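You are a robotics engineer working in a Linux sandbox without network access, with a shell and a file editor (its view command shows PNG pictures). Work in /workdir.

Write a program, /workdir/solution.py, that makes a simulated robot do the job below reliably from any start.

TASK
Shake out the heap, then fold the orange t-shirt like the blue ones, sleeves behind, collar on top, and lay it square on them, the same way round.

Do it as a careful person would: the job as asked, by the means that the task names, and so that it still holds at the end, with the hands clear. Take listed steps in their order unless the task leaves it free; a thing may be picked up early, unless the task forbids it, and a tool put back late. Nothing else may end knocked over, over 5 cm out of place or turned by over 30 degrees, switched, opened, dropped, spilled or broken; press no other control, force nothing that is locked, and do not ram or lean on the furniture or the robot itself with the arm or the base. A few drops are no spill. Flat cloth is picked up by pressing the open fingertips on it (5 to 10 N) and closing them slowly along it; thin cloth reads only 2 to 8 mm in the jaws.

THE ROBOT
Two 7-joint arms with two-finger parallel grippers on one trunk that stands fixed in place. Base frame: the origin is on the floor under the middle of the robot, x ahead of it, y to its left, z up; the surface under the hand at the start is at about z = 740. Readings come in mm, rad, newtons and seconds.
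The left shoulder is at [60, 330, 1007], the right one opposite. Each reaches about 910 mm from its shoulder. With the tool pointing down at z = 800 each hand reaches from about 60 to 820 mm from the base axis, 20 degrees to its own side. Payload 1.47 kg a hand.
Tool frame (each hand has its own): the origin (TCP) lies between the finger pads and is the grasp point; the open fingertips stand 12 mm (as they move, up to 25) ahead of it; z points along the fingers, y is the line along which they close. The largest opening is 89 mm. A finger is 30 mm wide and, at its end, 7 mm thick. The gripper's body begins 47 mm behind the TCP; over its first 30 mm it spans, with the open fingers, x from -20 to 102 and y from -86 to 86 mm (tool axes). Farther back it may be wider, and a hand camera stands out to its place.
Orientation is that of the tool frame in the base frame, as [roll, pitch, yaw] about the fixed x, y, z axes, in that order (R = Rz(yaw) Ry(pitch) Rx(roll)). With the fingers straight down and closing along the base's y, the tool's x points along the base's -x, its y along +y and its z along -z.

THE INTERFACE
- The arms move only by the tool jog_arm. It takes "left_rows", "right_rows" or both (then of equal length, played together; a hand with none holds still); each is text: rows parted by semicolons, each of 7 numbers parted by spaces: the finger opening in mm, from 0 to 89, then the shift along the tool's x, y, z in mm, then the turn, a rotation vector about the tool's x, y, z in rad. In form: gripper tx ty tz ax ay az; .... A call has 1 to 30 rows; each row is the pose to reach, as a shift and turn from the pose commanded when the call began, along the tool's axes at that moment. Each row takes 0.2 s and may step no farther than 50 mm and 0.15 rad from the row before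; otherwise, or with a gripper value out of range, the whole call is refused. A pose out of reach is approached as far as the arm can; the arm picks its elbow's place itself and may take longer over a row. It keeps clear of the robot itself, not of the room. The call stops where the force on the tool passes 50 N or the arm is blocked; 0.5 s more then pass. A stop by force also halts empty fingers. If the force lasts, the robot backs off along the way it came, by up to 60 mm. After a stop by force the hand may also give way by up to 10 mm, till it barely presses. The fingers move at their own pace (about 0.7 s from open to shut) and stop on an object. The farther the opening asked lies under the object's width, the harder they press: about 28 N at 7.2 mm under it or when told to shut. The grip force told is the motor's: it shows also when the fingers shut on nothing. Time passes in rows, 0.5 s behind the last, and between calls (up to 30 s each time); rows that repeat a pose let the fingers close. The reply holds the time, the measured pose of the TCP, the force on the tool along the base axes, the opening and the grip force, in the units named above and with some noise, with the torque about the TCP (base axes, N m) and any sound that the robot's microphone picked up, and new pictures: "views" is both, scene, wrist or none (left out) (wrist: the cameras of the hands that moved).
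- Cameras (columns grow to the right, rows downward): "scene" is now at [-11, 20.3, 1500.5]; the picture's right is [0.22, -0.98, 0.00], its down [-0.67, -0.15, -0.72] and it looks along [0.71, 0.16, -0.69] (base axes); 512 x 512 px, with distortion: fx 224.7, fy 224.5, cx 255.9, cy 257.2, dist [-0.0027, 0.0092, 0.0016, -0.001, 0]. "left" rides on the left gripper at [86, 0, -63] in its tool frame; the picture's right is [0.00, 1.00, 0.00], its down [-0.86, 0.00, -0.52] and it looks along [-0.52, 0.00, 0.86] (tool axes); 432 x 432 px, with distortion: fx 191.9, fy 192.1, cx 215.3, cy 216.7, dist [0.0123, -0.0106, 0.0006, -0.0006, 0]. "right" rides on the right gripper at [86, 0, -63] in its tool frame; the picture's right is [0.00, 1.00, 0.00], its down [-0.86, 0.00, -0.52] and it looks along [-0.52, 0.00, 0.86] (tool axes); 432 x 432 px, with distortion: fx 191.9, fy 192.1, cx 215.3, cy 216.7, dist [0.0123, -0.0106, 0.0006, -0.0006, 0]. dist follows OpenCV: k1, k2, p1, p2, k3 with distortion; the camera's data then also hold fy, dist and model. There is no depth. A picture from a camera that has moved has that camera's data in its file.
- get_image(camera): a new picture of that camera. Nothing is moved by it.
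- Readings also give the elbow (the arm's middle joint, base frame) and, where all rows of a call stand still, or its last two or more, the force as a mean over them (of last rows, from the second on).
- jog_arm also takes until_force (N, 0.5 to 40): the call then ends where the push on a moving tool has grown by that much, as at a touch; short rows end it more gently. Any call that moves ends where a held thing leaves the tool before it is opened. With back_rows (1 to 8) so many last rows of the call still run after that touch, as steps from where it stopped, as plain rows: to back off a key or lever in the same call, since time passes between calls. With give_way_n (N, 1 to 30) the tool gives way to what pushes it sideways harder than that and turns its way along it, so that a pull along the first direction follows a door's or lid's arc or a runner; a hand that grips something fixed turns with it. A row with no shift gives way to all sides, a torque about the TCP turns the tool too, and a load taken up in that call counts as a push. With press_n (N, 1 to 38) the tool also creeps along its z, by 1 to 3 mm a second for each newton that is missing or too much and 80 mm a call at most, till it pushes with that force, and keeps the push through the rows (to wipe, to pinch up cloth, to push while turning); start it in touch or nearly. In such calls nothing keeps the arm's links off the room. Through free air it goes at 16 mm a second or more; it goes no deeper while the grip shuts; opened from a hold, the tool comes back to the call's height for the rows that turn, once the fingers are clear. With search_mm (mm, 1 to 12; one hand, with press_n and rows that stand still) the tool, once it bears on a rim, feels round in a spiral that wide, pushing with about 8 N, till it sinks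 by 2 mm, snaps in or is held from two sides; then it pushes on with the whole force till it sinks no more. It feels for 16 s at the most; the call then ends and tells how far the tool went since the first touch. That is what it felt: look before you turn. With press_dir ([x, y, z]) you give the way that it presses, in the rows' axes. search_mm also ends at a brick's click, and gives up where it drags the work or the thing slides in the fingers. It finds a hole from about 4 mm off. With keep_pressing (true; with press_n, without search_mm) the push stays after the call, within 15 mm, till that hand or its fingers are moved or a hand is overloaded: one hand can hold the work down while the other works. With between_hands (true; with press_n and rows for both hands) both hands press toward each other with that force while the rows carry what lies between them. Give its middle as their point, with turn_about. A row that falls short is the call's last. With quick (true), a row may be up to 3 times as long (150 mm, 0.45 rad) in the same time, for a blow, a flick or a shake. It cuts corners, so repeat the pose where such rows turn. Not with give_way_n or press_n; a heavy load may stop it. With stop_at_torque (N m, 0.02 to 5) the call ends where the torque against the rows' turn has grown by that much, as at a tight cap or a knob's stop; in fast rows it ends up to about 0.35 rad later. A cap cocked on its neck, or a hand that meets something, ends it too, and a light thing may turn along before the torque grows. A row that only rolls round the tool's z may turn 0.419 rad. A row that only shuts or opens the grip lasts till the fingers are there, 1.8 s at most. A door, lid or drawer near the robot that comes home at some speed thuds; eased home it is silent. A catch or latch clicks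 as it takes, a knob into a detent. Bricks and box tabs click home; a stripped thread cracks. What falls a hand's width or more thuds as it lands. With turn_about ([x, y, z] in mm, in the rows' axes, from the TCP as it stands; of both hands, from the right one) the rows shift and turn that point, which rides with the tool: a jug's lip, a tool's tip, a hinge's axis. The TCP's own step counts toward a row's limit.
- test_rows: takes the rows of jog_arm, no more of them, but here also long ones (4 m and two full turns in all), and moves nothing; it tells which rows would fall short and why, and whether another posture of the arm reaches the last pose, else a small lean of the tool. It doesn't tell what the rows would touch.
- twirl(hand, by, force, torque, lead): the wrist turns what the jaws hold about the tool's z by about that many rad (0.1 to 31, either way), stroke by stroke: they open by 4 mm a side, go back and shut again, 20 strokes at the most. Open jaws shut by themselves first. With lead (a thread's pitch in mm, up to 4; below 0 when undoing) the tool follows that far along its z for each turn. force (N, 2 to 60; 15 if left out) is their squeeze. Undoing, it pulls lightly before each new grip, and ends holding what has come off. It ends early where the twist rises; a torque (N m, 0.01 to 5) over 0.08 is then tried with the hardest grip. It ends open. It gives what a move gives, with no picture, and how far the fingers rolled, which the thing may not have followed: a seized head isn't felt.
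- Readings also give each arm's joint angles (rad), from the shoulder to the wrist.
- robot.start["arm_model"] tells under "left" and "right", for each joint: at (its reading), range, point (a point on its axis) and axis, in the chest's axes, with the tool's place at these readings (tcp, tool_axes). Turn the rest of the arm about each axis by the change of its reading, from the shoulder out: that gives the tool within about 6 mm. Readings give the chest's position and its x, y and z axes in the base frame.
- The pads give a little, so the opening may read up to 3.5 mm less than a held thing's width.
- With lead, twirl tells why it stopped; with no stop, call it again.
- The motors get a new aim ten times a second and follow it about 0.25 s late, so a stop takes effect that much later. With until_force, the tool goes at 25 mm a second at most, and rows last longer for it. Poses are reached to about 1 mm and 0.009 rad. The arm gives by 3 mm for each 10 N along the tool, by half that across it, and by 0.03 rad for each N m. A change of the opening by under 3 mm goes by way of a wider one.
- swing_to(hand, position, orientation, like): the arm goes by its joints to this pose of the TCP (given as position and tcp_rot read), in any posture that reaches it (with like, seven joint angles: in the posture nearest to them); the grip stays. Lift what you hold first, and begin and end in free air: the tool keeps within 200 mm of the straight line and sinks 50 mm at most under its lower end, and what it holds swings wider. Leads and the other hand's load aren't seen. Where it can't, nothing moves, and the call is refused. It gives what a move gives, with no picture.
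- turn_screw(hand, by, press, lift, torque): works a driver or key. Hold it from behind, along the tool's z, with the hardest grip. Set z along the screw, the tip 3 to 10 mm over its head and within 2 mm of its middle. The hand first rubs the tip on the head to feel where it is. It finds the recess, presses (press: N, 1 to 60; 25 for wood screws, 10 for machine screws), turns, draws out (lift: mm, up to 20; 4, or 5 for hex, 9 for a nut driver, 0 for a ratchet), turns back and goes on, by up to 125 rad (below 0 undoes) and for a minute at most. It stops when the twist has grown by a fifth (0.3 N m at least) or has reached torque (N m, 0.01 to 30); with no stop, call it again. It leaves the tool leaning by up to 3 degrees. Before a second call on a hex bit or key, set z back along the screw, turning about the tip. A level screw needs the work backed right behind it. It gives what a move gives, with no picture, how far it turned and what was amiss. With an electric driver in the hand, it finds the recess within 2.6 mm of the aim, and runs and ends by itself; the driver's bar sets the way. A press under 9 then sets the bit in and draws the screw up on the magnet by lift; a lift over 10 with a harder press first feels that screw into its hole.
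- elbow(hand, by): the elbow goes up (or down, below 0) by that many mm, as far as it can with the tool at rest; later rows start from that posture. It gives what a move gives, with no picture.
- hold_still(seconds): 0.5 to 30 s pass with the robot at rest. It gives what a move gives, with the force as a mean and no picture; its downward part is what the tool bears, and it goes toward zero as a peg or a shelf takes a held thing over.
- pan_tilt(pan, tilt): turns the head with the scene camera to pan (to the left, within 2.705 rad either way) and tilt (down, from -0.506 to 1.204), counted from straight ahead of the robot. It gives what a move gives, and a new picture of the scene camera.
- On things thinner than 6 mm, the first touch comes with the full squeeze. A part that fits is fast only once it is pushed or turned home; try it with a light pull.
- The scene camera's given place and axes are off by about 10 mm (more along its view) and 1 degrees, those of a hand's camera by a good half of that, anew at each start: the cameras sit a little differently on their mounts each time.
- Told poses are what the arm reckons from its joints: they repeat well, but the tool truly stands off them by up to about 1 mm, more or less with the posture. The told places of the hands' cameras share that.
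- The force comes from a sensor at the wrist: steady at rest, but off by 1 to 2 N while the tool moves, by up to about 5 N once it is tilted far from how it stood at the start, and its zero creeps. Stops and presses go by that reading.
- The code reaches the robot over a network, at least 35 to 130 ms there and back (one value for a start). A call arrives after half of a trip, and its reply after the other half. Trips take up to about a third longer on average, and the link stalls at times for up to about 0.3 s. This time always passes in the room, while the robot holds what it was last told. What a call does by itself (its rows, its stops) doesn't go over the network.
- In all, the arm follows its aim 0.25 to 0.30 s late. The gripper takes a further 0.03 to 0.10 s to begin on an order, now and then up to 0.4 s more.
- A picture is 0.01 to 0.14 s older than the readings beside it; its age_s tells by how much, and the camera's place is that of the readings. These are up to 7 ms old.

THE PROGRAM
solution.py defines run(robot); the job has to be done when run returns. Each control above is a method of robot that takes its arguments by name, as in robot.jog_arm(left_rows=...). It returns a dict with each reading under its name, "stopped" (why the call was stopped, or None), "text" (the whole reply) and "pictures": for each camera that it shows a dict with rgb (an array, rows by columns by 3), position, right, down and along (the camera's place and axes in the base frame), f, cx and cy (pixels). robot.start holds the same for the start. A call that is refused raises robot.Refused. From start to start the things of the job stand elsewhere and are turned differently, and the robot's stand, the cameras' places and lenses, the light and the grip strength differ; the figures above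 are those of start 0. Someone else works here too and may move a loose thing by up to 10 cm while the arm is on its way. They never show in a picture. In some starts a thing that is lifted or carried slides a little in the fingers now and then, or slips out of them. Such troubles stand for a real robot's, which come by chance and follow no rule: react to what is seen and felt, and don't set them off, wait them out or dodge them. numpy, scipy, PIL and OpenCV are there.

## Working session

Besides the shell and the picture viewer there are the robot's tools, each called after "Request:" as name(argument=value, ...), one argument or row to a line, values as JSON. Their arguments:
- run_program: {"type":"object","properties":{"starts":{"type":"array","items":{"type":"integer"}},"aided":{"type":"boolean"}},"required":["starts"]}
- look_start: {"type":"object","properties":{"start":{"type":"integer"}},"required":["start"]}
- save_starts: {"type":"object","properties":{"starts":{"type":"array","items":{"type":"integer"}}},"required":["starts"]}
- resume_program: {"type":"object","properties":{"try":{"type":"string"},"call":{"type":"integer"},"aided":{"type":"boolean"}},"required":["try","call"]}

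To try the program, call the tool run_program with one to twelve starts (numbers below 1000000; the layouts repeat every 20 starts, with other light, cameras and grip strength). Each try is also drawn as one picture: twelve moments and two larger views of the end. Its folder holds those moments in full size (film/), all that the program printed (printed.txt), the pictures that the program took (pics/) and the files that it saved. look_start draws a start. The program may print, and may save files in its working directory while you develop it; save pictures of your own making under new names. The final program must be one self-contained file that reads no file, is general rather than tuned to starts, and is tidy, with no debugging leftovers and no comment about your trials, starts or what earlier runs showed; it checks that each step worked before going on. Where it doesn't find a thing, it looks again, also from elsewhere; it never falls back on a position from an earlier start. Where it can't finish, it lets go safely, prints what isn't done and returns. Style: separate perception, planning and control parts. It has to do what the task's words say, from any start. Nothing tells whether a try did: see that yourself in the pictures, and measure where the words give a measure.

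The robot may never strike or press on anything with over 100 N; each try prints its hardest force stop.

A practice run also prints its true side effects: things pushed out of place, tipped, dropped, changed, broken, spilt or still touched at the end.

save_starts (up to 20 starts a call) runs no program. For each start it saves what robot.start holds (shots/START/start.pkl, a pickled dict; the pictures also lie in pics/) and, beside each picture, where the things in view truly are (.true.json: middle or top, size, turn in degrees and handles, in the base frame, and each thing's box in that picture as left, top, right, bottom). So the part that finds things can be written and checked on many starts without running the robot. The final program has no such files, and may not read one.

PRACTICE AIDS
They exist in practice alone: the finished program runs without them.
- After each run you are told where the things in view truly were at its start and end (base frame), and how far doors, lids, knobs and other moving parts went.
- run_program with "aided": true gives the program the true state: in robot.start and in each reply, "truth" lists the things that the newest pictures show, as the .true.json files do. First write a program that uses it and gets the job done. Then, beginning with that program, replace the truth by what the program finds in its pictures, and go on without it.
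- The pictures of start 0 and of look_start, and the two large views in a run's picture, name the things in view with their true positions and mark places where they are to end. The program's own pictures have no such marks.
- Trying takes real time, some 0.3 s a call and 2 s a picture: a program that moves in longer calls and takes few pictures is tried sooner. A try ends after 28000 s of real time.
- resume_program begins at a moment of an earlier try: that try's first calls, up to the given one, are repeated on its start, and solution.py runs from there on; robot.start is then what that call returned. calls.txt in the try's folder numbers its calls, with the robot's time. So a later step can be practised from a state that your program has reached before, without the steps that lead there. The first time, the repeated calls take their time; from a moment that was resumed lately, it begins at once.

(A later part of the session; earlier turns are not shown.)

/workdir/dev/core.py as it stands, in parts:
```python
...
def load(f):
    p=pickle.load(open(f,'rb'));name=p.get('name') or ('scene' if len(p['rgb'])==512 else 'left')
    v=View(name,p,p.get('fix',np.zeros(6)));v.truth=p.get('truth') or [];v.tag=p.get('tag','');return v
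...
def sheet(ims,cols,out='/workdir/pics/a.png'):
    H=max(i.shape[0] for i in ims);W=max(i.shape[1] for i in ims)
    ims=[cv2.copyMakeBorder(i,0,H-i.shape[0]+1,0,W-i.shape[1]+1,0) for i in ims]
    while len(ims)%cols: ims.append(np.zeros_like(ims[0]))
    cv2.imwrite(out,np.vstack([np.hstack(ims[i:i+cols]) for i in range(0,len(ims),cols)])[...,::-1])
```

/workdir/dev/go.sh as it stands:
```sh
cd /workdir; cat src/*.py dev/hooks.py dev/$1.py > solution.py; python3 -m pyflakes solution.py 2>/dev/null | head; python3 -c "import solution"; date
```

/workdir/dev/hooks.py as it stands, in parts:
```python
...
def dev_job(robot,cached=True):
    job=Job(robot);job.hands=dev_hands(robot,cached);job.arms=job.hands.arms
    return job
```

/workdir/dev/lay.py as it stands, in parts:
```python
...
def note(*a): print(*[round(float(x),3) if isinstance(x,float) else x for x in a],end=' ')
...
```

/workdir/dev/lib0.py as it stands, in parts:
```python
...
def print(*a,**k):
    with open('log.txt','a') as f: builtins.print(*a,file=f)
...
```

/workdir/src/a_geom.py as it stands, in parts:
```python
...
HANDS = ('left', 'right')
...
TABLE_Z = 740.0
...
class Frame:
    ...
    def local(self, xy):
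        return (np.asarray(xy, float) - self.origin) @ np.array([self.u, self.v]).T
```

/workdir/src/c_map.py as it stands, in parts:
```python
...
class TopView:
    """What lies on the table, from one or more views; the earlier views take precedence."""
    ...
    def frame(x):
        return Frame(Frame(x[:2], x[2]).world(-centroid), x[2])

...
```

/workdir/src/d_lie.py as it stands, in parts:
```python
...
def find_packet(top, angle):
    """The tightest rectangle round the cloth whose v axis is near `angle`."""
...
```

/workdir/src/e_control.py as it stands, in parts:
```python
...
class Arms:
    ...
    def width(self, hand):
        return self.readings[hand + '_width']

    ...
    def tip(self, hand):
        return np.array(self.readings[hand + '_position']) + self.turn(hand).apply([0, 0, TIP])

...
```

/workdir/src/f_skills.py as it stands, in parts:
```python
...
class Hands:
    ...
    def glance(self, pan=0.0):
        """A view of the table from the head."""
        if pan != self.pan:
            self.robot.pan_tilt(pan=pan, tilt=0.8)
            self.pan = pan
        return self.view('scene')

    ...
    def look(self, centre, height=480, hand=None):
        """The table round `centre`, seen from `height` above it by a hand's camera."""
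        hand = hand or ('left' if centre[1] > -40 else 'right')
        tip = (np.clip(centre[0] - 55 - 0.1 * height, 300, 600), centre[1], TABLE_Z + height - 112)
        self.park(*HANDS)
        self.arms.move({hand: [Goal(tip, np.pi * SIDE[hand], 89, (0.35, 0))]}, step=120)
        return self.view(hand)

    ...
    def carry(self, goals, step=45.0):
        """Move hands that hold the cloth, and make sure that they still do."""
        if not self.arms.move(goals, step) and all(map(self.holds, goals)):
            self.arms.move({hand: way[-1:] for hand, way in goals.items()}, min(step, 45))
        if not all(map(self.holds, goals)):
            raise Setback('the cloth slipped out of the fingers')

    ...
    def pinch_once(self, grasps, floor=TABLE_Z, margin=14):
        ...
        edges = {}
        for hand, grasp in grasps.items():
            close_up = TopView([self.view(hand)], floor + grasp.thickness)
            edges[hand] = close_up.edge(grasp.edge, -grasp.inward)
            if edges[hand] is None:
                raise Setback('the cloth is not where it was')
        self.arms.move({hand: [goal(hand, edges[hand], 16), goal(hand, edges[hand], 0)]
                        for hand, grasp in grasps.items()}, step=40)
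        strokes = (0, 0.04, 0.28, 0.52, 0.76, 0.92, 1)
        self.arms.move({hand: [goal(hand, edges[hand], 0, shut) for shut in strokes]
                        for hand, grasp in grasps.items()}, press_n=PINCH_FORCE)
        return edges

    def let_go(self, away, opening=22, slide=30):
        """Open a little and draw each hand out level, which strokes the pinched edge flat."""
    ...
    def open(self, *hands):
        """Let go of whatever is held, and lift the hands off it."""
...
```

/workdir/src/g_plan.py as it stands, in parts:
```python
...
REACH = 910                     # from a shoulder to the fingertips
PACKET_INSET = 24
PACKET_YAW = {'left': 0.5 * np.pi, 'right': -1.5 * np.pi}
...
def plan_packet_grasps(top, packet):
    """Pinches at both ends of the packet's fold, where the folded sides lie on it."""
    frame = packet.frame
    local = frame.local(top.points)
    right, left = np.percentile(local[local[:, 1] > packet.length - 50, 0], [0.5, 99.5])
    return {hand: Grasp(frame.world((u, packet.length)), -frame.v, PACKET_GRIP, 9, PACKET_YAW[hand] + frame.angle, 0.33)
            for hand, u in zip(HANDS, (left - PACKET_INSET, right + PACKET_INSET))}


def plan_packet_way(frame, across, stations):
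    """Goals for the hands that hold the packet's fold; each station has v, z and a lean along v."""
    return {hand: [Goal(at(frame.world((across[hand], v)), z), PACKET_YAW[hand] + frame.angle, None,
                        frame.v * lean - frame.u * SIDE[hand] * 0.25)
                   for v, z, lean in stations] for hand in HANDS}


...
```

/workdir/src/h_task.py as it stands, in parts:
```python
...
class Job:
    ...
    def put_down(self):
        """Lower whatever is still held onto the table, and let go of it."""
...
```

```bash
cd /workdir; ls runs | tail -30; ls runs/025_start147; cat runs/025_start147/printed.txt | tail -20; grep NOTE runs/025_start147/log.txt; cat dev/lg.sh; cat dev/carry.py; cat dev/tv.py; cat dev/fake.py
```

```text
020_start110
020_start111
021_start112
021_start113
021_start114
021_start115
021_start116
021_start117
021_start118
021_start119
021_start120
021_start122
021_start126
021_start131
022_start140
022_start141
022_start142
022_start143
022_start144
022_start145
022_start146
022_start147
022_start148
022_start149
022_start151
022_start157
023_start147
024_start147
025_start147
026_start147
004_scene.pkl
006_right.pkl
009_right.pkl
012_left.pkl
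015_right.pkl
021_left.pkl
029_scene.pkl
031_scene.pkl
036_scene.pkl
041_scene.pkl
046_scene.pkl
051_scene.pkl
056_scene.pkl
062_right.pkl
calls.txt
film
film.png
log.txt
pics
printed.txt
solution.py
NOTE pile [ 593.4 -392.1] -2.95 [208.7 230.  777.5] packet [-1.8  4.3] -0.01 217.889 254.74 0.955
NOTE hanging neck ahead [-4.  3.] z 5.507 hem [ 38. -18. -55. -32.]
NOTE run 140/2 d 20 55 neck ahead [-4. 34.] z 5.507 hem [ 34.  21. -58.  28.]
NOTE run 140/2 d 45 65 neck ahead [ 0. 10.] z 5.507 hem [ 36.  18. -53.   6.]
NOTE run 100/2 d 35 65 neck ahead [-1.  7.] z 5.507 hem [ 34.   9. -51.   6.]
NOTE run 200/2 d 35 70 neck ahead [-3. 70.] z -5.493 hem [ 17.  52. -49.  46.]
NOTE run 110/1 d 35 65 neck ahead [ -4. -24.] z 5.507 hem [ 33.   2. -62. -23.]
NOTE run 140/2 d 0 50 neck ahead [-17.  82.] z -27.493 hem [  5.   3. -46.  18.]
NOTE final [  8.5  -4.3  -6.4 245.1] -0.06 230.267 249.812 0.927 1136
# compact log
cut -c1-400 $1/log.txt | grep -v -E '^cal|pic |park/|look/' | sed -E 's/\[[0-9]+s sim//; s/ +/ /g; s/\/run//' | if [ -z "$J" ]; then sed -E 's/ j\[[^]]*\]//g'; else cat; fi | if [ -z "$F" ]; then sed -E 's/ F\[[^]]*\]//g'; else cat; fi | cut -c1-230
# pictures of a carry: packet before, hanging views, result
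from core import *
ims=[]
for r in sys.argv[1:]:
    for f in sorted(glob.glob(f'../runs/{r}/*.pkl')):
        v=load(f);lab=f.split('runs/')[-1][:-4].replace('start','')
        if v.tag.startswith('look/stack'):
            t=TopView([v],755);m=(t.points.max(0)+t.points.min(0))/2;z=795 if m[1]<-150 else 752
            t=TopView([v],z);m=(t.points.max(0)+t.points.min(0))/2
            c=Canvas(v,(m[0]-180,m[0]+180,m[1]-180,m[1]+180),1.0,z,lab);c.truth(v)
            P=sorted([t for t in v.truth if 'folded' in t['name']],key=lambda t:-t['centre'][2])
            if z>780 and P: c.poly(Frame(P[0]['centre'][:2],np.radians(P[0]['yaw']+90)).world([(-107,-122),(-107,122),(107,122),(107,-122)]))
            ims.append(c.im)
        elif v.name=='scene' and ('pick_up' in v.tag or 'lay_on' in v.tag):
            m=np.argwhere(largest_blob(is_orange(v.rgb))).mean(0).astype(int).clip(60,450)
            im=cv2.resize(v.rgb[m[0]-60:m[0]+60,m[1]-60:m[1]+60],(360,360),interpolation=cv2.INTER_CUBIC);cv2.putText(im,lab,(4,14),0,0.42,(255,255,0));ims.append(im)
sheet(ims,4)
# tv.py cols scale files... ; env BOX, Z, TAG (filter), RAW=size, FIT=1
from core import *
box=eval(os.environ.get('BOX','250,900,-220,430'));z=float(os.environ.get('Z',744));ims=[]
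for f in sys.argv[3:]:
    v=load(f)
    if not any(v.tag.startswith(t) for t in os.environ.get('TAG','').split(',')): continue
    lab=f.split('runs/')[-1][:-4].replace('start','')
    if os.environ.get('RAW'):
        n=int(os.environ['RAW']);im=cv2.resize(v.rgb,(n,n),interpolation=cv2.INTER_CUBIC);cv2.putText(im,lab,(4,14),0,0.42,(255,255,0));ims.append(im);continue
    b=box
    if os.environ.get('AUTO'):
        t=TopView([v],z);m=(t.points.max(0)+t.points.min(0))/2 if t.area else (550,100);r=float(os.environ['AUTO']);b=(m[0]-r,m[0]+r,m[1]-r,m[1]+r)
    c=Canvas(v,b,float(sys.argv[2]),z,lab);c.truth(v)
    if os.environ.get('FIT'):
        t=TopView([v],z);c.poly(t.outline,(0,0,0));fr,s=fit_outline(t.cloth,SHIRT,np.arange(0,6.28,0.17));c.poly(fr.world(SHIRT));print(lab,fr.origin,round(fr.angle,2),round(s,3),t.print.sum())
    ims.append(c.im)
sheet(ims,int(sys.argv[1]))
# dry run of solution.py: kinematic robot, scripted pictures
import pickle,sys,os,json,numpy as np,cv2
from scipy.spatial.transform import Rotation as Rot
sys.path.insert(0,'/workdir');sys.path.insert(0,'/workdir/dev')
import solution as S
IK=os.environ.get('IK')
if IK: import kin
class Fake:
    class Refused(Exception): pass
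    def __init__(s,i=0):
        s.start=pickle.load(open(f'/workdir/shots/{i}/start.pkl','rb'));s.s=dict(s.start);s.n=0;s.prints=int(os.environ.get('PRINT',1));s.last=''
        t=json.load(open(f'/workdir/shots/{i}/pics/000_scene.true.json'))['things'];p=max([q for q in t if 'folded' in q['name']],key=lambda q:q['centre'][2])
        s.pile=S.Frame(p['centre'][:2],np.radians(p['yaw']+90));s.lane=max(100,s.pile.world([(107,122),(107,-122)])[:,1].max()+300)
    def rep(s): return dict(s.s,text='',stopped=None)
    def pan_tilt(s,**k): return s.rep()
    def hold_still(s,**k): return s.rep()
    def swing_to(s,hand,position,orientation,like):
        s.s[hand+'_position']=position;s.s[hand+'_tcp_rot']=orientation
        if IK:
            R=Rot.from_euler('xyz',orientation);s.s[hand+'_joint angles']=list(kin.ik(hand,np.array(position)+R.apply([0,0,25]),R,like)[0])
        return s.rep()
    def world(s):
        f=sys._getframe();st=[]
        while f: st.append(f.f_code.co_name);f=f.f_back
        R=lambda a,b,c,d:np.array([(a,c),(b,c),(b,d),(a,d)],float);P=list(S.patterns());pr=None;L=s.lane
        if 'survey' in st and s.last!='survey': s.n+=1
        s.last='survey' if 'survey' in st else ''
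        if 'change_hands' in st: poly=R(395,695,-60,200)
        elif 'stack' in st or 'place' in st: poly=R(410,655,L-106,L+106)
        elif 'fold' in st: poly=S.Frame((410,L),0).world(S.SHIRT.clip(-999,[999,242]))
        elif 'lay_face_down' in st and 'hang_by_hem' not in st:
            poly=S.Frame((410,L),0).world(S.SHIRT)
            if s.prints: s.prints-=1;pr=R(520,600,L-50,L+50)
        elif 'pinch_trailing_end' in st: poly=np.array([(500,80),(560,300),(440,300)],float)
        elif s.n<=1: poly=np.array([(420,20),(600,60),(560,190),(430,170)],float)
        elif s.n==2: poly=S.Frame((490,L+170),-0.85).world(P[-2][0])
        else: poly=S.Frame((850,L+40),np.pi).world(P[1][0])
        return poly,pr
    def get_image(s,camera):
        p=dict(s.start['pictures'][camera])
        if camera!='scene':
            R=Rot.from_euler('xyz',s.s[camera+'_tcp_rot']);p.update(position=np.array(s.s[camera+'_position'])+R.apply([86,0,-63]),right=R.apply([0,1,0]),down=R.apply([-0.855,0,-0.518]),along=R.apply([-0.518,0,0.855]))
        v=S.View(camera,p);im=np.zeros_like(p['rgb']);im[:]=(60,110,80)
        def fill(P,z,c):
            P=np.vstack([np.linspace(a,b,20) for a,b in zip(P,np.roll(P,-1,0))]);cv2.fillPoly(im,[v.project(np.c_[P,np.full(len(P),z)]).round().astype(np.int32)],c)
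        fill(s.pile.world([(-122,-107),(-122,107),(122,107),(122,-107)])[:, :],776,(50,80,160)) if 0 else None
        fill(s.pile.world([(-107,-118),(-107,118),(107,118),(107,-118)]),776,(50,80,160));fill(s.pile.world([(-52,-65),(-52,-10),(52,-10),(52,-65)]),780,(220,220,220))
        poly,pr=s.world();fill(poly,744,(200,110,50))
        if pr is not None: fill(pr,744,(220,220,220))
        p['rgb']=im
        return dict(s.rep(),pictures={camera:p})
    def jog_arm(s,**k):
        f=3 if k.get('quick') else 1;txt=''
        for h in('left','right'):
            if h+'_rows' not in k: continue
            rows=np.array([[float(v) for v in r.split()] for r in k[h+'_rows'].split(';')]);assert len(rows)<=30
            pp=np.zeros(3);pr=Rot.identity();R0=Rot.from_euler('xyz',s.s[h+'_tcp_rot']);q=np.array(s.s[h+'_joint angles'])
            if 'until_force' in k: rows=rows[:max(1,len(rows)*3//5)]
            for r in rows:
                R=Rot.from_rotvec(r[4:]);assert np.linalg.norm(r[1:4]-pp)<=50*f,('step',r);assert (pr.inv()*R).magnitude()<=0.15*f,('turn',(pr.inv()*R).magnitude());assert 0<=r[0]<=89
                pp=r[1:4];pr=R
                if IK:
                    q,e=kin.ik(h,np.array(s.s[h+'_position'])+R0.apply(pp)+(R0*R).apply([0,0,25]),R0*R,q,12);lim=np.array(kin.M[h]['range'])
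                    if e>0.01 or (q<lim[:,0]).any() or (q>lim[:,1]).any() or q[5]<0.1: txt=f'!!! {h} {q.round(2)} e{e:.3f}'
            s.s[h+'_joint angles']=list(q)
            s.s[h+'_position']=list(np.array(s.s[h+'_position'])+R0.apply(pp));s.s[h+'_tcp_rot']=list((R0*pr).as_euler('xyz'));s.s[h+'_width']=max(rows[-1,0],4)
        s.s['time_s']+=len(rows)*.2+.6
        return dict(s.rep(),text=txt,stopped='force' if 'until_force' in k else None)
if __name__=='__main__':
    os.system('rm -rf /tmp/f');os.makedirs('/tmp/f');os.chdir('/tmp/f')
    def cal(self): self.table=np.array([296,1090,-693,505.])
    S.Hands.calibrate=cal
    f=Fake(int(sys.argv[1]));j=S.Job(f);spy=S.Spy(f);j.hands=S.Hands(spy);spy.hands=j.hands;j.arms=j.hands.arms
    S.do_job(j,1)
```

```bash
cd /workdir; python3 - <<'E'
import pickle,glob,json
f=sorted(glob.glob('runs/025_start147/*.pkl'))[-1]
p=pickle.load(open(f,'rb'))
print(f)
for t in p['truth']: print(json.dumps(t))
E
sh dev/lg.sh runs/025_start147; nproc; free -g
```

```text
runs/025_start147/062_right.pkl
{"name": "orange club t-shirt", "centre": [463.0, -419.0, 797.0], "corners": [[344.0, -342.0, 800.0], [374.0, -533.0, 808.0], [614.0, -463.0, 799.0], [546.0, -303.0, 793.0]], "top_z": 821.0, "own_corners": [[518.0, -406.0, 795.0], [548.0, -449.0, 783.0], [487.0, -415.0, 783.0], [437.0, -359.0, 782.0]], "lies_open": 0.3, "neck": [603.0, -409.0, 783.0]}
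{"name": "folded club t-shirt", "centre": [485.0, -415.0, 771.0], "size": [215.0, 244.0, 21.0], "yaw": -78.0, "tilt": 0, "foot_top_z": [761.0, 781.0]}
{"name": "folded club t-shirt", "centre": [493.0, -405.0, 750.0], "size": [215.0, 244.0, 21.0], "yaw": -80.0, "tilt": 0, "foot_top_z": [738.0, 762.0]}
3 171.6] spot_pile/measure_pile/stack l:[398, 399, 1049] w39.5 r:[400, -398, 1053] w40.1
NOTE pile [ 593.4 -392.1] -2.95 [208.7 230. 777.5] packet [-1.8 4.3] -0.01 217.889 254.74 0.955
14 182.4] pinch_once/pinch/pick_up r:[649, 20, 804] w46.7
16 183.9] pinch_once/pinch/pick_up r:[649, 19, 749] w46.7
17 186.0] pinch_once/pinch/pick_up r:[627, 19, 748] w7.2
18 187.9] pick_up/stack r:[626, 19, 754] w3.2
19 189.4] pick_up/stack l:[646, 237, 902] w50.0
20 190.4] pinch_once/pinch/pick_up l:[648, 168, 808] w47.1
22 191.9] pinch_once/pinch/pick_up l:[645, 167, 750] w47.1
23 193.9] pinch_once/pinch/pick_up l:[622, 165, 749] w2.9
24 197.5] pick_up/stack l:[430, 163, 1041] w2.5 r:[435, 14, 1041] w2.9
25 201.1] lay_on/stack l:[521, -329, 1038] w2.5 r:[549, -476, 1038] w2.9
26 203.5] lay_on/stack l:[384, -355, 1032] w2.5 r:[412, -502, 1031] w2.9
27 205.0] lay_on/stack l:[384, -355, 1032] w2.5 r:[411, -502, 1031] w2.9
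28 206.4] neck/lay_on/stack l:[384, -355, 1032] w2.5 r:[411, -502, 1031] w2.9
NOTE hanging neck ahead [-4. 3.] z 5.507 hem [ 38. -18. -55. -32.]
30 208.9] lay_on/stack l:[511, -332, 947] w2.5 r:[539, -477, 948] w2.9
NOTE run 140/2 d 20 55 neck ahead [-4. 34.] z 5.507 hem [ 34. 21. -58. 28.]
32 210.9] lay_on/stack l:[520, -329, 1038] w2.5 r:[549, -476, 1037] w2.9
33 213.3] lay_on/stack l:[384, -355, 1031] w2.5 r:[411, -502, 1031] w2.9
34 214.8] lay_on/stack l:[384, -355, 1031] w2.5 r:[411, -502, 1031] w2.9
35 217.3] lay_on/stack l:[511, -331, 948] w2.5 r:[539, -478, 948] w2.9
NOTE run 140/2 d 45 65 neck ahead [ 0. 10.] z 5.507 hem [ 36. 18. -53. 6.]
37 218.7] lay_on/stack l:[521, -329, 1037] w2.5 r:[549, -476, 1037] w2.9
38 220.2] lay_on/stack l:[422, -348, 1032] w2.5 r:[451, -495, 1032] w2.9
39 221.8] lay_on/stack l:[423, -348, 1032] w2.5 r:[451, -495, 1032] w2.9
40 223.5] lay_on/stack l:[512, -331, 948] w2.5 r:[539, -478, 947] w2.9
NOTE run 100/2 d 35 65 neck ahead [-1. 7.] z 5.507 hem [ 34. 9. -51. 6.]
42 224.8] lay_on/stack l:[521, -329, 1037] w2.5 r:[550, -475, 1037] w2.9
43 226.9] lay_on/stack l:[324, -367, 1032] w2.5 r:[352, -513, 1032] w2.9
44 228.4] lay_on/stack l:[324, -367, 1032] w2.5 r:[353, -513, 1032] w2.9
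45 230.1] lay_on/stack l:[512, -331, 948] w2.5 r:[539, -478, 947] w2.9
NOTE run 200/2 d 35 70 neck ahead [-3. 70.] z -5.493 hem [ 17. 52. -49. 46.]
47 232.1] lay_on/stack l:[521, -330, 1037] w2.5 r:[549, -475, 1038] w2.9
48 234.3] lay_on/stack l:[413, -350, 1032] w2.5 r:[440, -496, 1031] w2.9
49 235.8] lay_on/stack l:[413, -350, 1032] w2.5 r:[440, -496, 1031] w2.9
50 237.4] lay_on/stack l:[511, -331, 948] w2.5 r:[538, -478, 947] w2.9
NOTE run 110/1 d 35 65 neck ahead [ -4. -24.] z 5.507 hem [ 33. 2. -62. -23.]
52 239.4] lay_on/stack l:[520, -329, 1037] w2.5 r:[548, -476, 1037] w2.9
53 241.8] lay_on/stack l:[384, -355, 1031] w2.5 r:[411, -502, 1031] w2.9
54 243.3] lay_on/stack l:[384, -355, 1031] w2.5 r:[411, -502, 1031] w2.9
55 245.8] lay_on/stack l:[511, -330, 948] w2.5 r:[539, -478, 948] w2.9
NOTE run 140/2 d 0 50 neck ahead [-17. 82.] z -27.493 hem [ 5. 3. -46. 18.]
57 248.8] lay_on/stack l:[348, -363, 799] w2.5 r:[375, -510, 799] w2.9
58 251.1] let_go/lay_on/stack l:[299, -372, 842] w29.6 r:[326, -519, 844] w29.6
59 253.2] open/lay_on/stack l:[298, -372, 897] w39.5 r:[326, -519, 899] w39.5
NOTE final [ 8.5 -4.3 -6.4 245.1] -0.06 230.267 249.812 0.927 1136
2
               total        used        free      shared  buff/cache   available
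Mem:               3           0           3           0           0           3
Swap:              0           0           0
```

```bash
cd /workdir; for r in 023 024 025 026; do echo == $r; F=1 sh dev/lg.sh runs/${r}_start147 | grep -E 'pick_up' ; done; for r in 022_start147 022_start140 022_start142; do echo == $r; F=1 sh dev/lg.sh runs/$r | grep -E 'pick_up|fold_side'; done
```

```text
== 023
14 183.3] pick_up/pick_up/stack l:[647, 223, 953] w50.0 F[-0.4, -0.2, 1.3] r:[653, -34, 952] w49.6 F[0.0, 0.0, 1.3]
15 184.3] pinch_once/pinch/pick_up l:[649, 158, 808] w47.1 F[0.4, 0.6, 2.6] r:[650, 31, 808] w46.7 F[0.6, 0.3, 1.6]
18 186.6] pinch_once/pinch/pick_up l:[646, 158, 753] w47.1 F[0.1, -0.1, 0.7] r:[648, 31, 752] w46.7 F[0.1, -0.1, 0.7]
19 188.6] pinch_once/pinch/pick_up l:[624, 156, 753] w2.5 F[1.6, 0.4, 5.5] r:[626, 32, 749] w2.1 F[1.7, 0.2, 4.4]
20 191.8] pick_up/pick_up/stack l:[429, 160, 1039] w2.1 F[0.1, 0.4, -0.5] r:[434, 19, 1040] w2.1 F[0.4, 0.1, -0.5]
== 024
14 182.0] pinch_once/pinch/pick_up r:[648, 20, 806] w46.7 F[0.3, -0.3, 0.8]
16 183.3] pinch_once/pinch/pick_up r:[649, 21, 750] w46.7 F[-0.1, 0.0, 0.5]
17 185.4] pinch_once/pinch/pick_up r:[627, 21, 748] w6.5 F[1.8, 0.1, 4.8]
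18 186.7] pick_up/pick_up/stack r:[626, 21, 754] w5.5 F[0.1, -1.0, 4.9]
19 188.3] pick_up/pick_up/stack l:[648, 238, 902] w50.0 F[0.7, 0.2, 1.4]
20 189.3] pinch_once/pinch/pick_up l:[649, 169, 809] w47.1 F[0.6, 0.0, 1.9]
22 190.7] pinch_once/pinch/pick_up l:[645, 168, 751] w47.1 F[0.0, 0.1, 0.7]
23 192.6] pinch_once/pinch/pick_up l:[622, 167, 749] w5.5 F[1.3, -0.2, 5.5]
24 196.2] pick_up/pick_up/stack l:[430, 165, 1040] w2.9 F[0.1, 0.0, -0.8] r:[433, 17, 1040] w2.9 F[0.4, 0.2, -0.4]
== 025
14 182.4] pinch_once/pinch/pick_up r:[649, 20, 804] w46.7 F[0.1, 0.3, -0.2]
16 183.9] pinch_once/pinch/pick_up r:[649, 19, 749] w46.7 F[0.4, -0.2, 0.6]
17 186.0] pinch_once/pinch/pick_up r:[627, 19, 748] w7.2 F[1.4, 0.0, 5.0]
18 187.9] pick_up/stack r:[626, 19, 754] w3.2 F[-1.0, -0.1, 5.2]
19 189.4] pick_up/stack l:[646, 237, 902] w50.0 F[0.3, 0.5, 0.9]
20 190.4] pinch_once/pinch/pick_up l:[648, 168, 808] w47.1 F[0.3, 0.3, 1.6]
22 191.9] pinch_once/pinch/pick_up l:[645, 167, 750] w47.1 F[-0.3, 0.3, 0.4]
23 193.9] pinch_once/pinch/pick_up l:[622, 165, 749] w2.9 F[0.9, 0.2, 4.5]
24 197.5] pick_up/stack l:[430, 163, 1041] w2.5 F[-0.2, -0.4, -0.6] r:[435, 14, 1041] w2.9 F[0.1, 0.0, -0.6]
== 026
14 182.9] pinch_once/pinch/pick_up r:[648, 22, 807] w46.7 F[0.6, 0.1, 1.5]
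16 184.9] pinch_once/pinch/pick_up r:[649, 21, 749] w46.7 F[0.0, -0.2, 0.8]
17 187.0] pinch_once/pinch/pick_up r:[626, 20, 749] w6.5 F[2.0, 0.3, 6.0]
18 188.4] pick_up/stack r:[625, 20, 754] w5.5 F[0.3, -0.5, 5.4]
19 190.8] pick_up/stack l:[647, 240, 902] w50.0 F[0.0, 0.3, 0.1]
20 192.0] pinch_once/pinch/pick_up l:[646, 168, 806] w46.7 F[-0.3, 0.3, -0.2]
22 194.1] pinch_once/pinch/pick_up l:[647, 168, 750] w47.1 F[0.1, -0.1, 0.6]
23 196.1] pinch_once/pinch/pick_up l:[623, 167, 749] w2.1 F[1.3, 0.2, 4.1]
24 199.8] pick_up/stack l:[430, 166, 1041] w1.5 F[-0.1, -0.4, 0.7] r:[433, 18, 1041] w2.9 F[-0.2, 0.2, 0.1]
== 022_start147
92 140.8] pinch_once/pinch/fold_side l:[502, 311, 801] w42.8 F[-0.4, -0.3, -0.4]
94 142.9] pinch_once/pinch/fold_side l:[503, 307, 744] w42.8 F[-0.5, -0.6, 1.3]
95 144.9] pinch_once/pinch/fold_side l:[505, 289, 744] w5.1 F[-1.3, 2.6, 8.3]
96 147.7] turn_over/fold_side/fold l:[509, 83, 767] w2.5 F[0.1, 0.2, -0.1]
97 149.2] let_go/fold_side/fold l:[510, 44, 813] w17.7 F[0.4, -0.1, -0.4]
98 151.0] open/fold_side/fold l:[511, 44, 900] w39.5 F[-0.2, 0.0, -0.4] r:[401, -400, 1050] w39.5 F[0.0, 0.2, 0.5]
102 156.7] pinch_once/pinch/fold_side r:[520, -126, 801] w42.8 F[0.2, 0.1, 0.1]
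104 158.9] pinch_once/pinch/fold_side r:[519, -120, 745] w42.8 F[0.2, 0.7, 1.2]
105 160.9] pinch_once/pinch/fold_side r:[520, -100, 743] w4.4 F[-0.3, -1.7, 6.5]
106 163.7] turn_over/fold_side/fold r:[509, 96, 767] w4.0 F[0.3, -0.2, 0.5]
107 166.1] let_go/fold_side/fold r:[508, 136, 810] w18.1 F[0.3, 0.3, 0.4]
108 167.9] open/fold_side/fold l:[398, 399, 1049] w39.5 F[0.0, -0.4, 0.7] r:[508, 137, 899] w40.1 F[0.4, -0.1, 0.7]
== 022_start140
92 136.2] pinch_once/pinch/fold_side l:[518, 296, 801] w43.2 F[0.2, -0.8, 0.3]
94 137.6] pinch_once/pinch/fold_side l:[518, 290, 745] w43.2 F[0.0, -0.1, 0.7]
95 139.6] pinch_once/pinch/fold_side l:[521, 270, 744] w4.4 F[0.3, 1.4, 5.7]
96 142.4] turn_over/fold_side/fold l:[535, 38, 768] w2.4 F[0.7, -0.7, 0.8]
97 144.0] let_go/fold_side/fold l:[536, -2, 811] w18.4 F[0.1, -0.1, -0.7]
98 145.7] open/fold_side/fold l:[536, -1, 899] w40.5 F[-0.2, -0.1, -0.2] r:[400, -400, 1050] w40.0 F[-0.1, 0.0, 0.1]
102 151.4] pinch_once/pinch/fold_side r:[547, -126, 802] w43.2 F[0.0, 0.0, 0.5]
104 153.5] pinch_once/pinch/fold_side r:[547, -124, 745] w43.2 F[-0.1, 0.2, 0.5]
105 155.5] pinch_once/pinch/fold_side r:[548, -102, 744] w4.8 F[0.2, -1.9, 7.3]
106 158.2] turn_over/fold_side/fold r:[534, 36, 766] w4.1 F[1.4, -0.6, -0.4]
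107 160.7] let_go/fold_side/fold r:[531, 76, 810] w18.0 F[1.3, -0.6, -0.2]
108 163.3] open/fold_side/fold l:[398, 400, 1048] w40.5 F[-0.2, -0.2, 0.4] r:[531, 77, 898] w40.0 F[1.5, -0.7, -0.3]
== 022_start142
92 141.1] pinch_once/pinch/fold_side l:[510, 300, 799] w43.3 F[0.0, 0.0, -0.2]
94 142.5] pinch_once/pinch/fold_side l:[511, 295, 744] w43.3 F[-0.4, 0.2, 1.2]
95 144.5] pinch_once/pinch/fold_side l:[513, 275, 744] w5.3 F[-0.7, 2.1, 7.6]
96 147.5] turn_over/fold_side/fold l:[515, 43, 767] w3.4 F[0.2, -0.2, 0.4]
97 149.9] let_go/fold_side/fold l:[515, 3, 812] w17.5 F[-0.3, 0.1, 0.4]
98 151.7] open/fold_side/fold l:[515, 4, 897] w39.5 F[-0.1, 0.2, 0.1] r:[400, -400, 1050] w39.1 F[0.3, 0.1, 0.2]
102 158.0] pinch_once/pinch/fold_side r:[521, -155, 801] w42.9 F[0.2, -0.3, 0.3]
104 160.1] pinch_once/pinch/fold_side r:[522, -155, 745] w42.9 F[0.0, 0.4, 0.5]
105 162.2] pinch_once/pinch/fold_side r:[523, -134, 742] w1.9 F[0.5, -0.8, 5.5]
106 164.9] turn_over/fold_side/fold r:[515, 76, 765] w1.9 F[-0.3, -0.2, 0.5]
107 167.3] let_go/fold_side/fold r:[513, 117, 810] w17.9 F[0.0, 0.5, 0.6]
108 169.7] open/fold_side/fold l:[398, 400, 1048] w39.5 F[-0.2, 0.0, -0.1] r:[513, 117, 897] w39.9 F[0.0, 0.1, 0.3]
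```

```bash
cd /workdir/dev; python3 - <<'E'
from core import *
ims=[]
for r in ('024','025','026'):
    for f in sorted(glob.glob(f'../runs/{r}_start147/*.pkl')):
        v=load(f)
        if v.tag.startswith('pinch_once') or v.tag.startswith('look/stack') and v.name=='left':
            im=v.rgb.copy();cv2.putText(im,f.split('runs/')[-1],(4,14),0,0.42,(255,255,0));ims.append(im)
sheet(ims,3)
E
cat core.py
```

```text
import glob,pickle,sys,os
exec(''.join(open(f).read() for f in sorted(glob.glob('/workdir/src/*.py'))))
np.set_printoptions(suppress=True,precision=1,linewidth=200)
def load(f):
    p=pickle.load(open(f,'rb'));name=p.get('name') or ('scene' if len(p['rgb'])==512 else 'left')
    v=View(name,p,p.get('fix',np.zeros(6)));v.truth=p.get('truth') or [];v.tag=p.get('tag','');return v
class Canvas:
    def __init__(s,v,box,scale,z=744,label=''):
        s.box,s.s=box,scale;x0,x1,y0,y1=box
        X,Y=np.meshgrid(np.arange(x1,x0,-scale),np.arange(y1,y0,-scale),indexing='ij')
        uv=v.project(np.dstack([X,Y,X*0+z])).astype(np.float32)
        s.im=cv2.remap(v.rgb,uv[...,0],uv[...,1],cv2.INTER_CUBIC)
        for x in range(0,1200,100):
            r=int((x1-x)/scale);cv2.line(s.im,(0,r),(6,r),(255,255,0));cv2.putText(s.im,str(x),(8,r+4),0,0.35,(255,255,0))
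        for y in range(-800,800,100):
            c=int((y1-y)/scale);cv2.line(s.im,(c,0),(c,6),(255,255,0));cv2.putText(s.im,str(y),(c-12,18),0,0.35,(255,255,0))
        cv2.putText(s.im,label,(40,s.im.shape[0]-6),0,0.42,(255,255,255))
    def px(s,P): P=np.atleast_2d(P);return np.c_[(s.box[3]-P[:,1])/s.s,(s.box[1]-P[:,0])/s.s].round().astype(np.int32)
    def poly(s,P,c=(255,255,255)):
        if len(P): cv2.polylines(s.im,[s.px(P)],True,c,1)
    def dot(s,p,t='',c=(0,255,255)):
        q=tuple(int(a) for a in s.px(np.asarray(p)[:2])[0]);cv2.circle(s.im,q,2,c,-1);cv2.putText(s.im,t,(q[0]+4,q[1]),0,0.4,c)
    def truth(s,v):
        for t in v.truth:
            if 'orange' in t['name']:
                for q,n in zip(t['own_corners']+[t['neck']],['h','h','c','c','n']): s.dot(q,n)
def sheet(ims,cols,out='/workdir/pics/a.png'):
    H=max(i.shape[0] for i in ims);W=max(i.shape[1] for i in ims)
    ims=[cv2.copyMakeBorder(i,0,H-i.shape[0]+1,0,W-i.shape[1]+1,0) for i in ims]
    while len(ims)%cols: ims.append(np.zeros_like(ims[0]))
    cv2.imwrite(out,np.vstack([np.hstack(ims[i:i+cols]) for i in range(0,len(ims),cols)])[...,::-1])
```

View /workdir/pics/a.png

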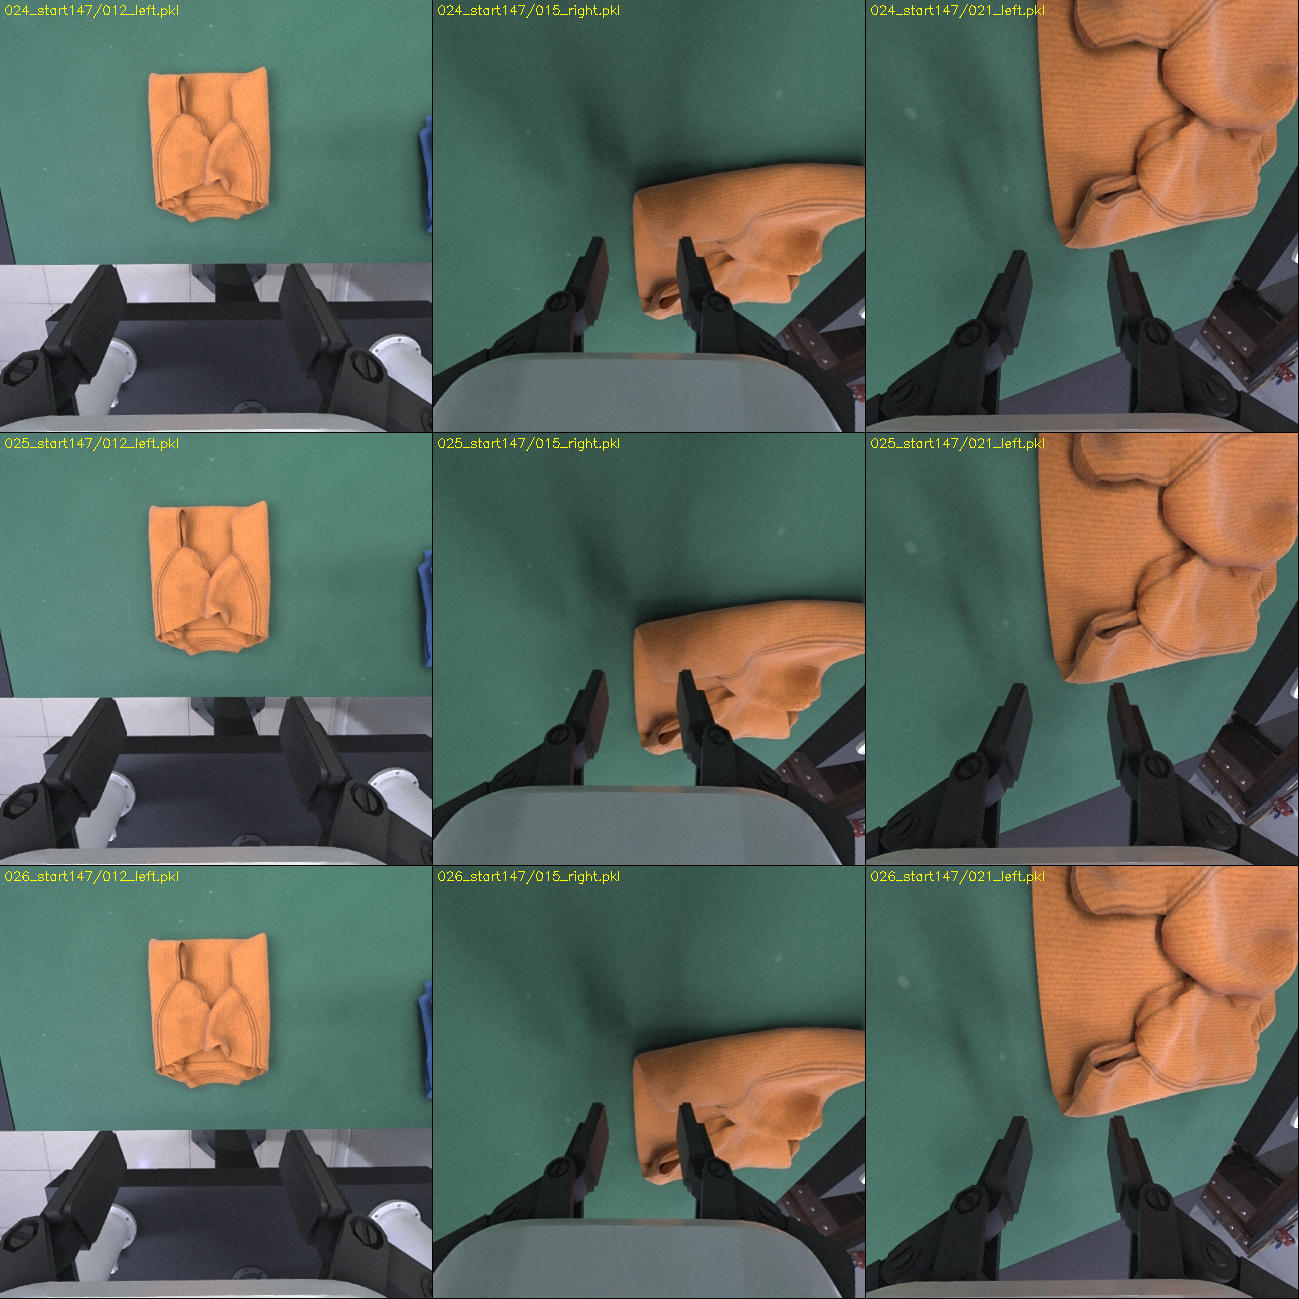

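```bash
cd /workdir; python3 - <<'E'
import pickle,glob,numpy as np
for r in sorted(glob.glob('runs/0[12]*')):
    P=[];O=[]
    for f in sorted(glob.glob(r+'/*.pkl')):
        p=pickle.load(open(f,'rb'))
        T=p.get('truth') or []
        t=[t for t in T if 'folded' in t['name']]
        if t: P.append(max(t,key=lambda t:t['centre'][2]))
        t=[t for t in T if 'orange' in t['name']]
        if t: O.append((f[-14:],p.get('tag','')[:22],t[0]['centre']))
    if not P: continue
    c=np.array([t['centre']+[t['yaw']] for t in P if t['centre'][2]>765])
    jumps=[(b[0],b[1],int(np.linalg.norm(np.subtract(a[2],b[2])))) for a,b in zip(O,O[1:16]) if np.linalg.norm(np.subtract(a[2],b[2]))>8][:1]
    print(r,len(P),np.ptp(c,axis=0),jumps)
E
```

```text
runs/010_start12 20 [0. 0. 0. 0.] [('/023_scene.pkl', 'fold_edge/run', 23)]
runs/011_start12 12 [0. 0. 0. 0.] [('/009_scene.pkl', 'fold_edge/run', 10)]
runs/012_start12 1 [0. 0. 0. 0.] []
runs/013_start12 3 [0. 0. 0. 0.] [('/013_scene.pkl', 'run', 102)]
runs/014_start12 6 [0. 0. 0. 0.] [('/012_scene.pkl', 'fold_edge/run', 13)]
runs/015_start12 10 [0. 0. 0. 0.] [('2/008_left.pkl', 'look/run', 91)]
runs/017_start12 9 [0. 0. 0. 0.] [('2/012_left.pkl', 'look/run', 55)]
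runs/018_start12 15 [0. 0. 0. 0.] [('2/013_left.pkl', 'side/run', 28)]
runs/019_start12 5 [0. 0. 0. 0.] []
runs/020_start100 16 [0. 0. 0. 0.] [('/031_scene.pkl', 'pinch_trailing_end/sha', 163)]
runs/020_start101 30 [0. 0. 0. 0.] [('/031_scene.pkl', 'pinch_trailing_end/sha', 215)]
runs/020_start102 23 [0. 0. 0. 0.] [('/031_scene.pkl', 'pinch_trailing_end/sha', 184)]
runs/020_start103 34 [0. 0. 0. 0.] [('/032_scene.pkl', 'pinch_trailing_end/sha', 167)]
runs/020_start104 29 [0. 0. 0. 0.] [('/031_scene.pkl', 'pinch_trailing_end/sha', 169)]
runs/020_start105 34 [0. 0. 0. 0.] [('/031_scene.pkl', 'pinch_trailing_end/sha', 172)]
runs/020_start106 26 [0. 0. 0. 0.] [('/031_scene.pkl', 'pinch_trailing_end/sha', 177)]
runs/020_start107 30 [0. 0. 0. 0.] [('/031_scene.pkl', 'pinch_trailing_end/sha', 183)]
runs/020_start108 38 [0. 0. 0. 0.] [('/031_scene.pkl', 'pinch_trailing_end/sha', 229)]
runs/020_start109 13 [0. 0. 0. 0.] []
runs/020_start110 23 [0. 0. 0. 0.] [('/032_scene.pkl', 'pinch_trailing_end/sha', 244)]
runs/020_start111 31 [0. 0. 0. 0.] [('/032_scene.pkl', 'pinch_trailing_end/sha', 187)]
runs/021_start112 19 [0. 0. 0. 0.] [('/031_scene.pkl', 'pinch_trailing_end/sha', 212)]
runs/021_start113 19 [0. 0. 0. 0.] [('/031_scene.pkl', 'pinch_trailing_end/sha', 238)]
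runs/021_start114 19 [0. 0. 0. 0.] [('/031_scene.pkl', 'pinch_trailing_end/sha', 182)]
runs/021_start115 23 [0. 0. 0. 0.] [('/032_scene.pkl', 'pinch_trailing_end/sha', 174)]
runs/021_start116 20 [0. 0. 0. 0.] [('/031_scene.pkl', 'pinch_trailing_end/sha', 161)]
runs/021_start117 29 [0. 0. 0. 0.] [('/032_scene.pkl', 'pinch_trailing_end/sha', 180)]
runs/021_start118 31 [0. 0. 0. 0.] [('/031_scene.pkl', 'pinch_trailing_end/sha', 245)]
runs/021_start119 20 [0. 0. 0. 0.] [('/031_scene.pkl', 'pinch_trailing_end/sha', 232)]
runs/021_start120 30 [0. 0. 0. 0.] [('/032_scene.pkl', 'pinch_trailing_end/sha', 158)]
runs/021_start122 23 [0. 0. 0. 0.] [('/032_scene.pkl', 'pinch_trailing_end/sha', 162)]
runs/021_start126 25 [0. 0. 0. 0.] [('/031_scene.pkl', 'pinch_trailing_end/sha', 175)]
runs/021_start131 23 [0. 0. 0. 0.] [('/031_scene.pkl', 'pinch_trailing_end/sha', 164)]
runs/022_start140 34 [0. 0. 0. 0.] [('/031_scene.pkl', 'pinch_trailing_end/han', 161)]
runs/022_start141 37 [0. 0. 0. 0.] [('/031_scene.pkl', 'pinch_trailing_end/han', 220)]
runs/022_start142 29 [0. 0. 0. 0.] [('/031_scene.pkl', 'pinch_trailing_end/han', 176)]
runs/022_start143 19 [0. 0. 0. 0.] [('/032_scene.pkl', 'pinch_trailing_end/han', 162)]
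runs/022_start144 25 [0. 0. 0. 0.] [('/032_scene.pkl', 'pinch_trailing_end/han', 162)]
runs/022_start145 30 [0. 0. 0. 0.] [('/031_scene.pkl', 'pinch_trailing_end/han', 171)]
runs/022_start146 21 [0. 0. 0. 0.] [('/032_scene.pkl', 'pinch_trailing_end/han', 168)]
runs/022_start147 32 [0. 0. 0. 0.] [('/031_scene.pkl', 'pinch_trailing_end/han', 169)]
runs/022_start148 28 [0. 0. 0. 0.] [('/031_scene.pkl', 'pinch_trailing_end/han', 239)]
runs/022_start149 20 [0. 0. 0. 0.] [('/032_scene.pkl', 'pinch_trailing_end/han', 226)]
runs/022_start151 36 [0. 0. 0. 0.] [('/031_scene.pkl', 'pinch_trailing_end/han', 173)]
runs/022_start157 30 [0. 0. 0. 0.] [('/032_scene.pkl', 'pinch_trailing_end/han', 178)]
runs/023_start147 6 [0. 0. 0. 0.] [('/021_scene.pkl', 'pick_up/stack/run', 196)]
runs/024_start147 7 [0. 0. 0. 0.] [('/025_scene.pkl', 'pick_up/stack/run', 205)]
runs/025_start147 13 [0. 0. 0. 0.] [('/029_scene.pkl', 'neck/lay_on/stack/run', 563)]
runs/026_start147 13 [0. 0. 0. 0.] [('/029_scene.pkl', 'neck/lay_on/stack/run', 573)]
```

```bash
cd /workdir; python3 - <<'E'
import re
p='src/f_skills.py';s=open(p).read()
s=s.replace("strokes = (0, 0.04, 0.28, 0.52, 0.76, 0.92, 1)","strokes = (0, 0, 0.04, 0.28, 0.52, 0.76, 0.92, 1)")
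open(p,'w').write(s)
p='src/g_plan.py';s=open(p).read()
s=s.replace("PACKET_INSET = 24","PACKET_INSET = 28\nPACKET_DIP = 0.33\nPACKET_THICK = 9")
s=s.replace("PACKET_GRIP, 9, PACKET_YAW[hand] + frame.angle, 0.33)","PACKET_GRIP, PACKET_THICK, PACKET_YAW[hand] + frame.angle, PACKET_DIP)")
open(p,'w').write(s)
E
cat > dev/e23.py <<'E'
def run(robot):
    global PACKET_GRIP,PACKET_DIP,PACKET_THICK
    job=dev_job(robot);hands=job.hands
    def stack(): return TopView([hands.look((520,100),380)],752)
    for PACKET_GRIP,PACKET_DIP,PACKET_THICK in ((36,0.33,8),(36,0.33,8),(42,0.3,8),(32,0.36,7)):
        top=stack();packet=find_packet(top,0)
        note('packet',PACKET_GRIP,PACKET_DIP,packet.frame.origin,packet.frame.angle,*packet[1:],hands.robot.tee['top_z']-740)
        try: across=job.pick_up(top,packet)
        except Setback as e: note('SET',e);job.put_down();continue
        def pick_up(): hands.glance(0.0)
        pick_up();t=hands.robot.tee
        note('hang',job.arms.tip('left')[2]-t['neck'][2],[job.arms.width(h) for h in HANDS],packet.frame.local(t['neck'][:2]),np.array(t['own_corners'])[:,2]-t['neck'][2])
        L=packet.length;hang=L-PACKET_GRIP+20
        hands.carry(plan_packet_way(packet.frame,across,[(v,TABLE_Z+up,lean) for v,up,lean in ((0,hang+30,0),(0,hang,0),(0.45*hang,0.62*hang,0),(L-45,45,-0.2),(L-16,22,-0.28))]),step=25)
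        hands.let_go({h:packet.frame.v for h in HANDS},opening=30,slide=40)
        hands.open(*HANDS)
    top=stack();packet=find_packet(top,0)
    note('packet',packet.frame.origin,packet.frame.angle,*packet[1:],hands.robot.tee['top_z']-740)
E
sh dev/go.sh e23; sed -n '100,112p' runs/022_start140/calls.txt | cut -c1-100;  sed -n '100,112p' runs/022_start142/calls.txt | cut -c1-100
```

```text
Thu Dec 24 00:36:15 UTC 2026
100 149.0 s jog_arm
101 149.1 s get_image
102 151.4 s jog_arm
103 151.4 s get_image
104 153.5 s jog_arm
105 155.5 s jog_arm
106 158.2 s jog_arm
107 160.7 s jog_arm
108 163.3 s jog_arm
109 163.4 s get_image
110 164.9 s pan_tilt
111 164.9 s get_image
112 167.5 s jog_arm
100 155.6 s jog_arm
101 155.6 s get_image
102 158.0 s jog_arm
103 158.0 s get_image
104 160.1 s jog_arm
105 162.2 s jog_arm
106 164.9 s jog_arm
107 167.3 s jog_arm
108 169.7 s jog_arm
109 169.8 s get_image
110 171.9 s jog_arm
111 173.4 s jog_arm
112 173.5 s get_image
```

Request:
resume_program(
  try="022_start147",
  call=108,
  aided=true,
)

```text
start 147: the program ran to its end; ended at 313 s after 91 calls; force stops 0; side effects: none; picture: runs/027_start147/film.png
truly, at the start (base frame, mm): orange club t-shirt middle [505.0, 71.0, 777.0], its own corners (two of the hem, then the upper outer ends) [[517.0, 3.0, 742.0], [487.0, 48.0, 742.0], [495.0, 181.0, 741.0], [568.0, 57.0, 745.0]], the middle of its top edge [512.0, 107.0, 797.0], 16% lying open; folded club t-shirt middle [485.0, -415.0, 771.0], turned -78.0 degrees; folded club t-shirt middle [493.0, -405.0, 750.0], turned -80.0 degrees
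truly, at the end (base frame, mm): orange club t-shirt middle [607.0, 89.0, 752.0], its own corners (two of the hem, then the upper outer ends) [[510.0, 90.0, 755.0], [516.0, 74.0, 767.0], [539.0, 92.0, 767.0], [558.0, 81.0, 752.0]], the middle of its top edge [475.0, 91.0, 746.0], 32% lying open; folded club t-shirt middle [485.0, -415.0, 771.0], turned -78.0 degrees; folded club t-shirt middle [493.0, -405.0, 750.0], turned -80.0 degrees
```

Request:
resume_program(
  try="022_start140",
  call=108,
  aided=true,
)

```text
start 140: the program ran to its end; ended at 312 s after 87 calls; force stops 0; side effects: none; picture: runs/028_start140/film.png
truly, at the start (base frame, mm): orange club t-shirt middle [505.0, 71.0, 777.0], its own corners (two of the hem, then the upper outer ends) [[517.0, 3.0, 742.0], [487.0, 48.0, 742.0], [495.0, 181.0, 741.0], [568.0, 57.0, 745.0]], the middle of its top edge [512.0, 107.0, 797.0], 16% lying open; folded club t-shirt middle [642.0, -403.0, 771.0], turned -92.0 degrees; folded club t-shirt middle [648.0, -403.0, 750.0], turned -93.0 degrees
truly, at the end (base frame, mm): orange club t-shirt middle [651.0, 69.0, 751.0], its own corners (two of the hem, then the upper outer ends) [[573.0, 88.0, 760.0], [570.0, 26.0, 761.0], [586.0, 40.0, 754.0], [617.0, 66.0, 751.0]], the middle of its top edge [512.0, 93.0, 746.0], 34% lying open; folded club t-shirt middle [642.0, -403.0, 771.0], turned -92.0 degrees; folded club t-shirt middle [648.0, -403.0, 750.0], turned -93.0 degrees
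```

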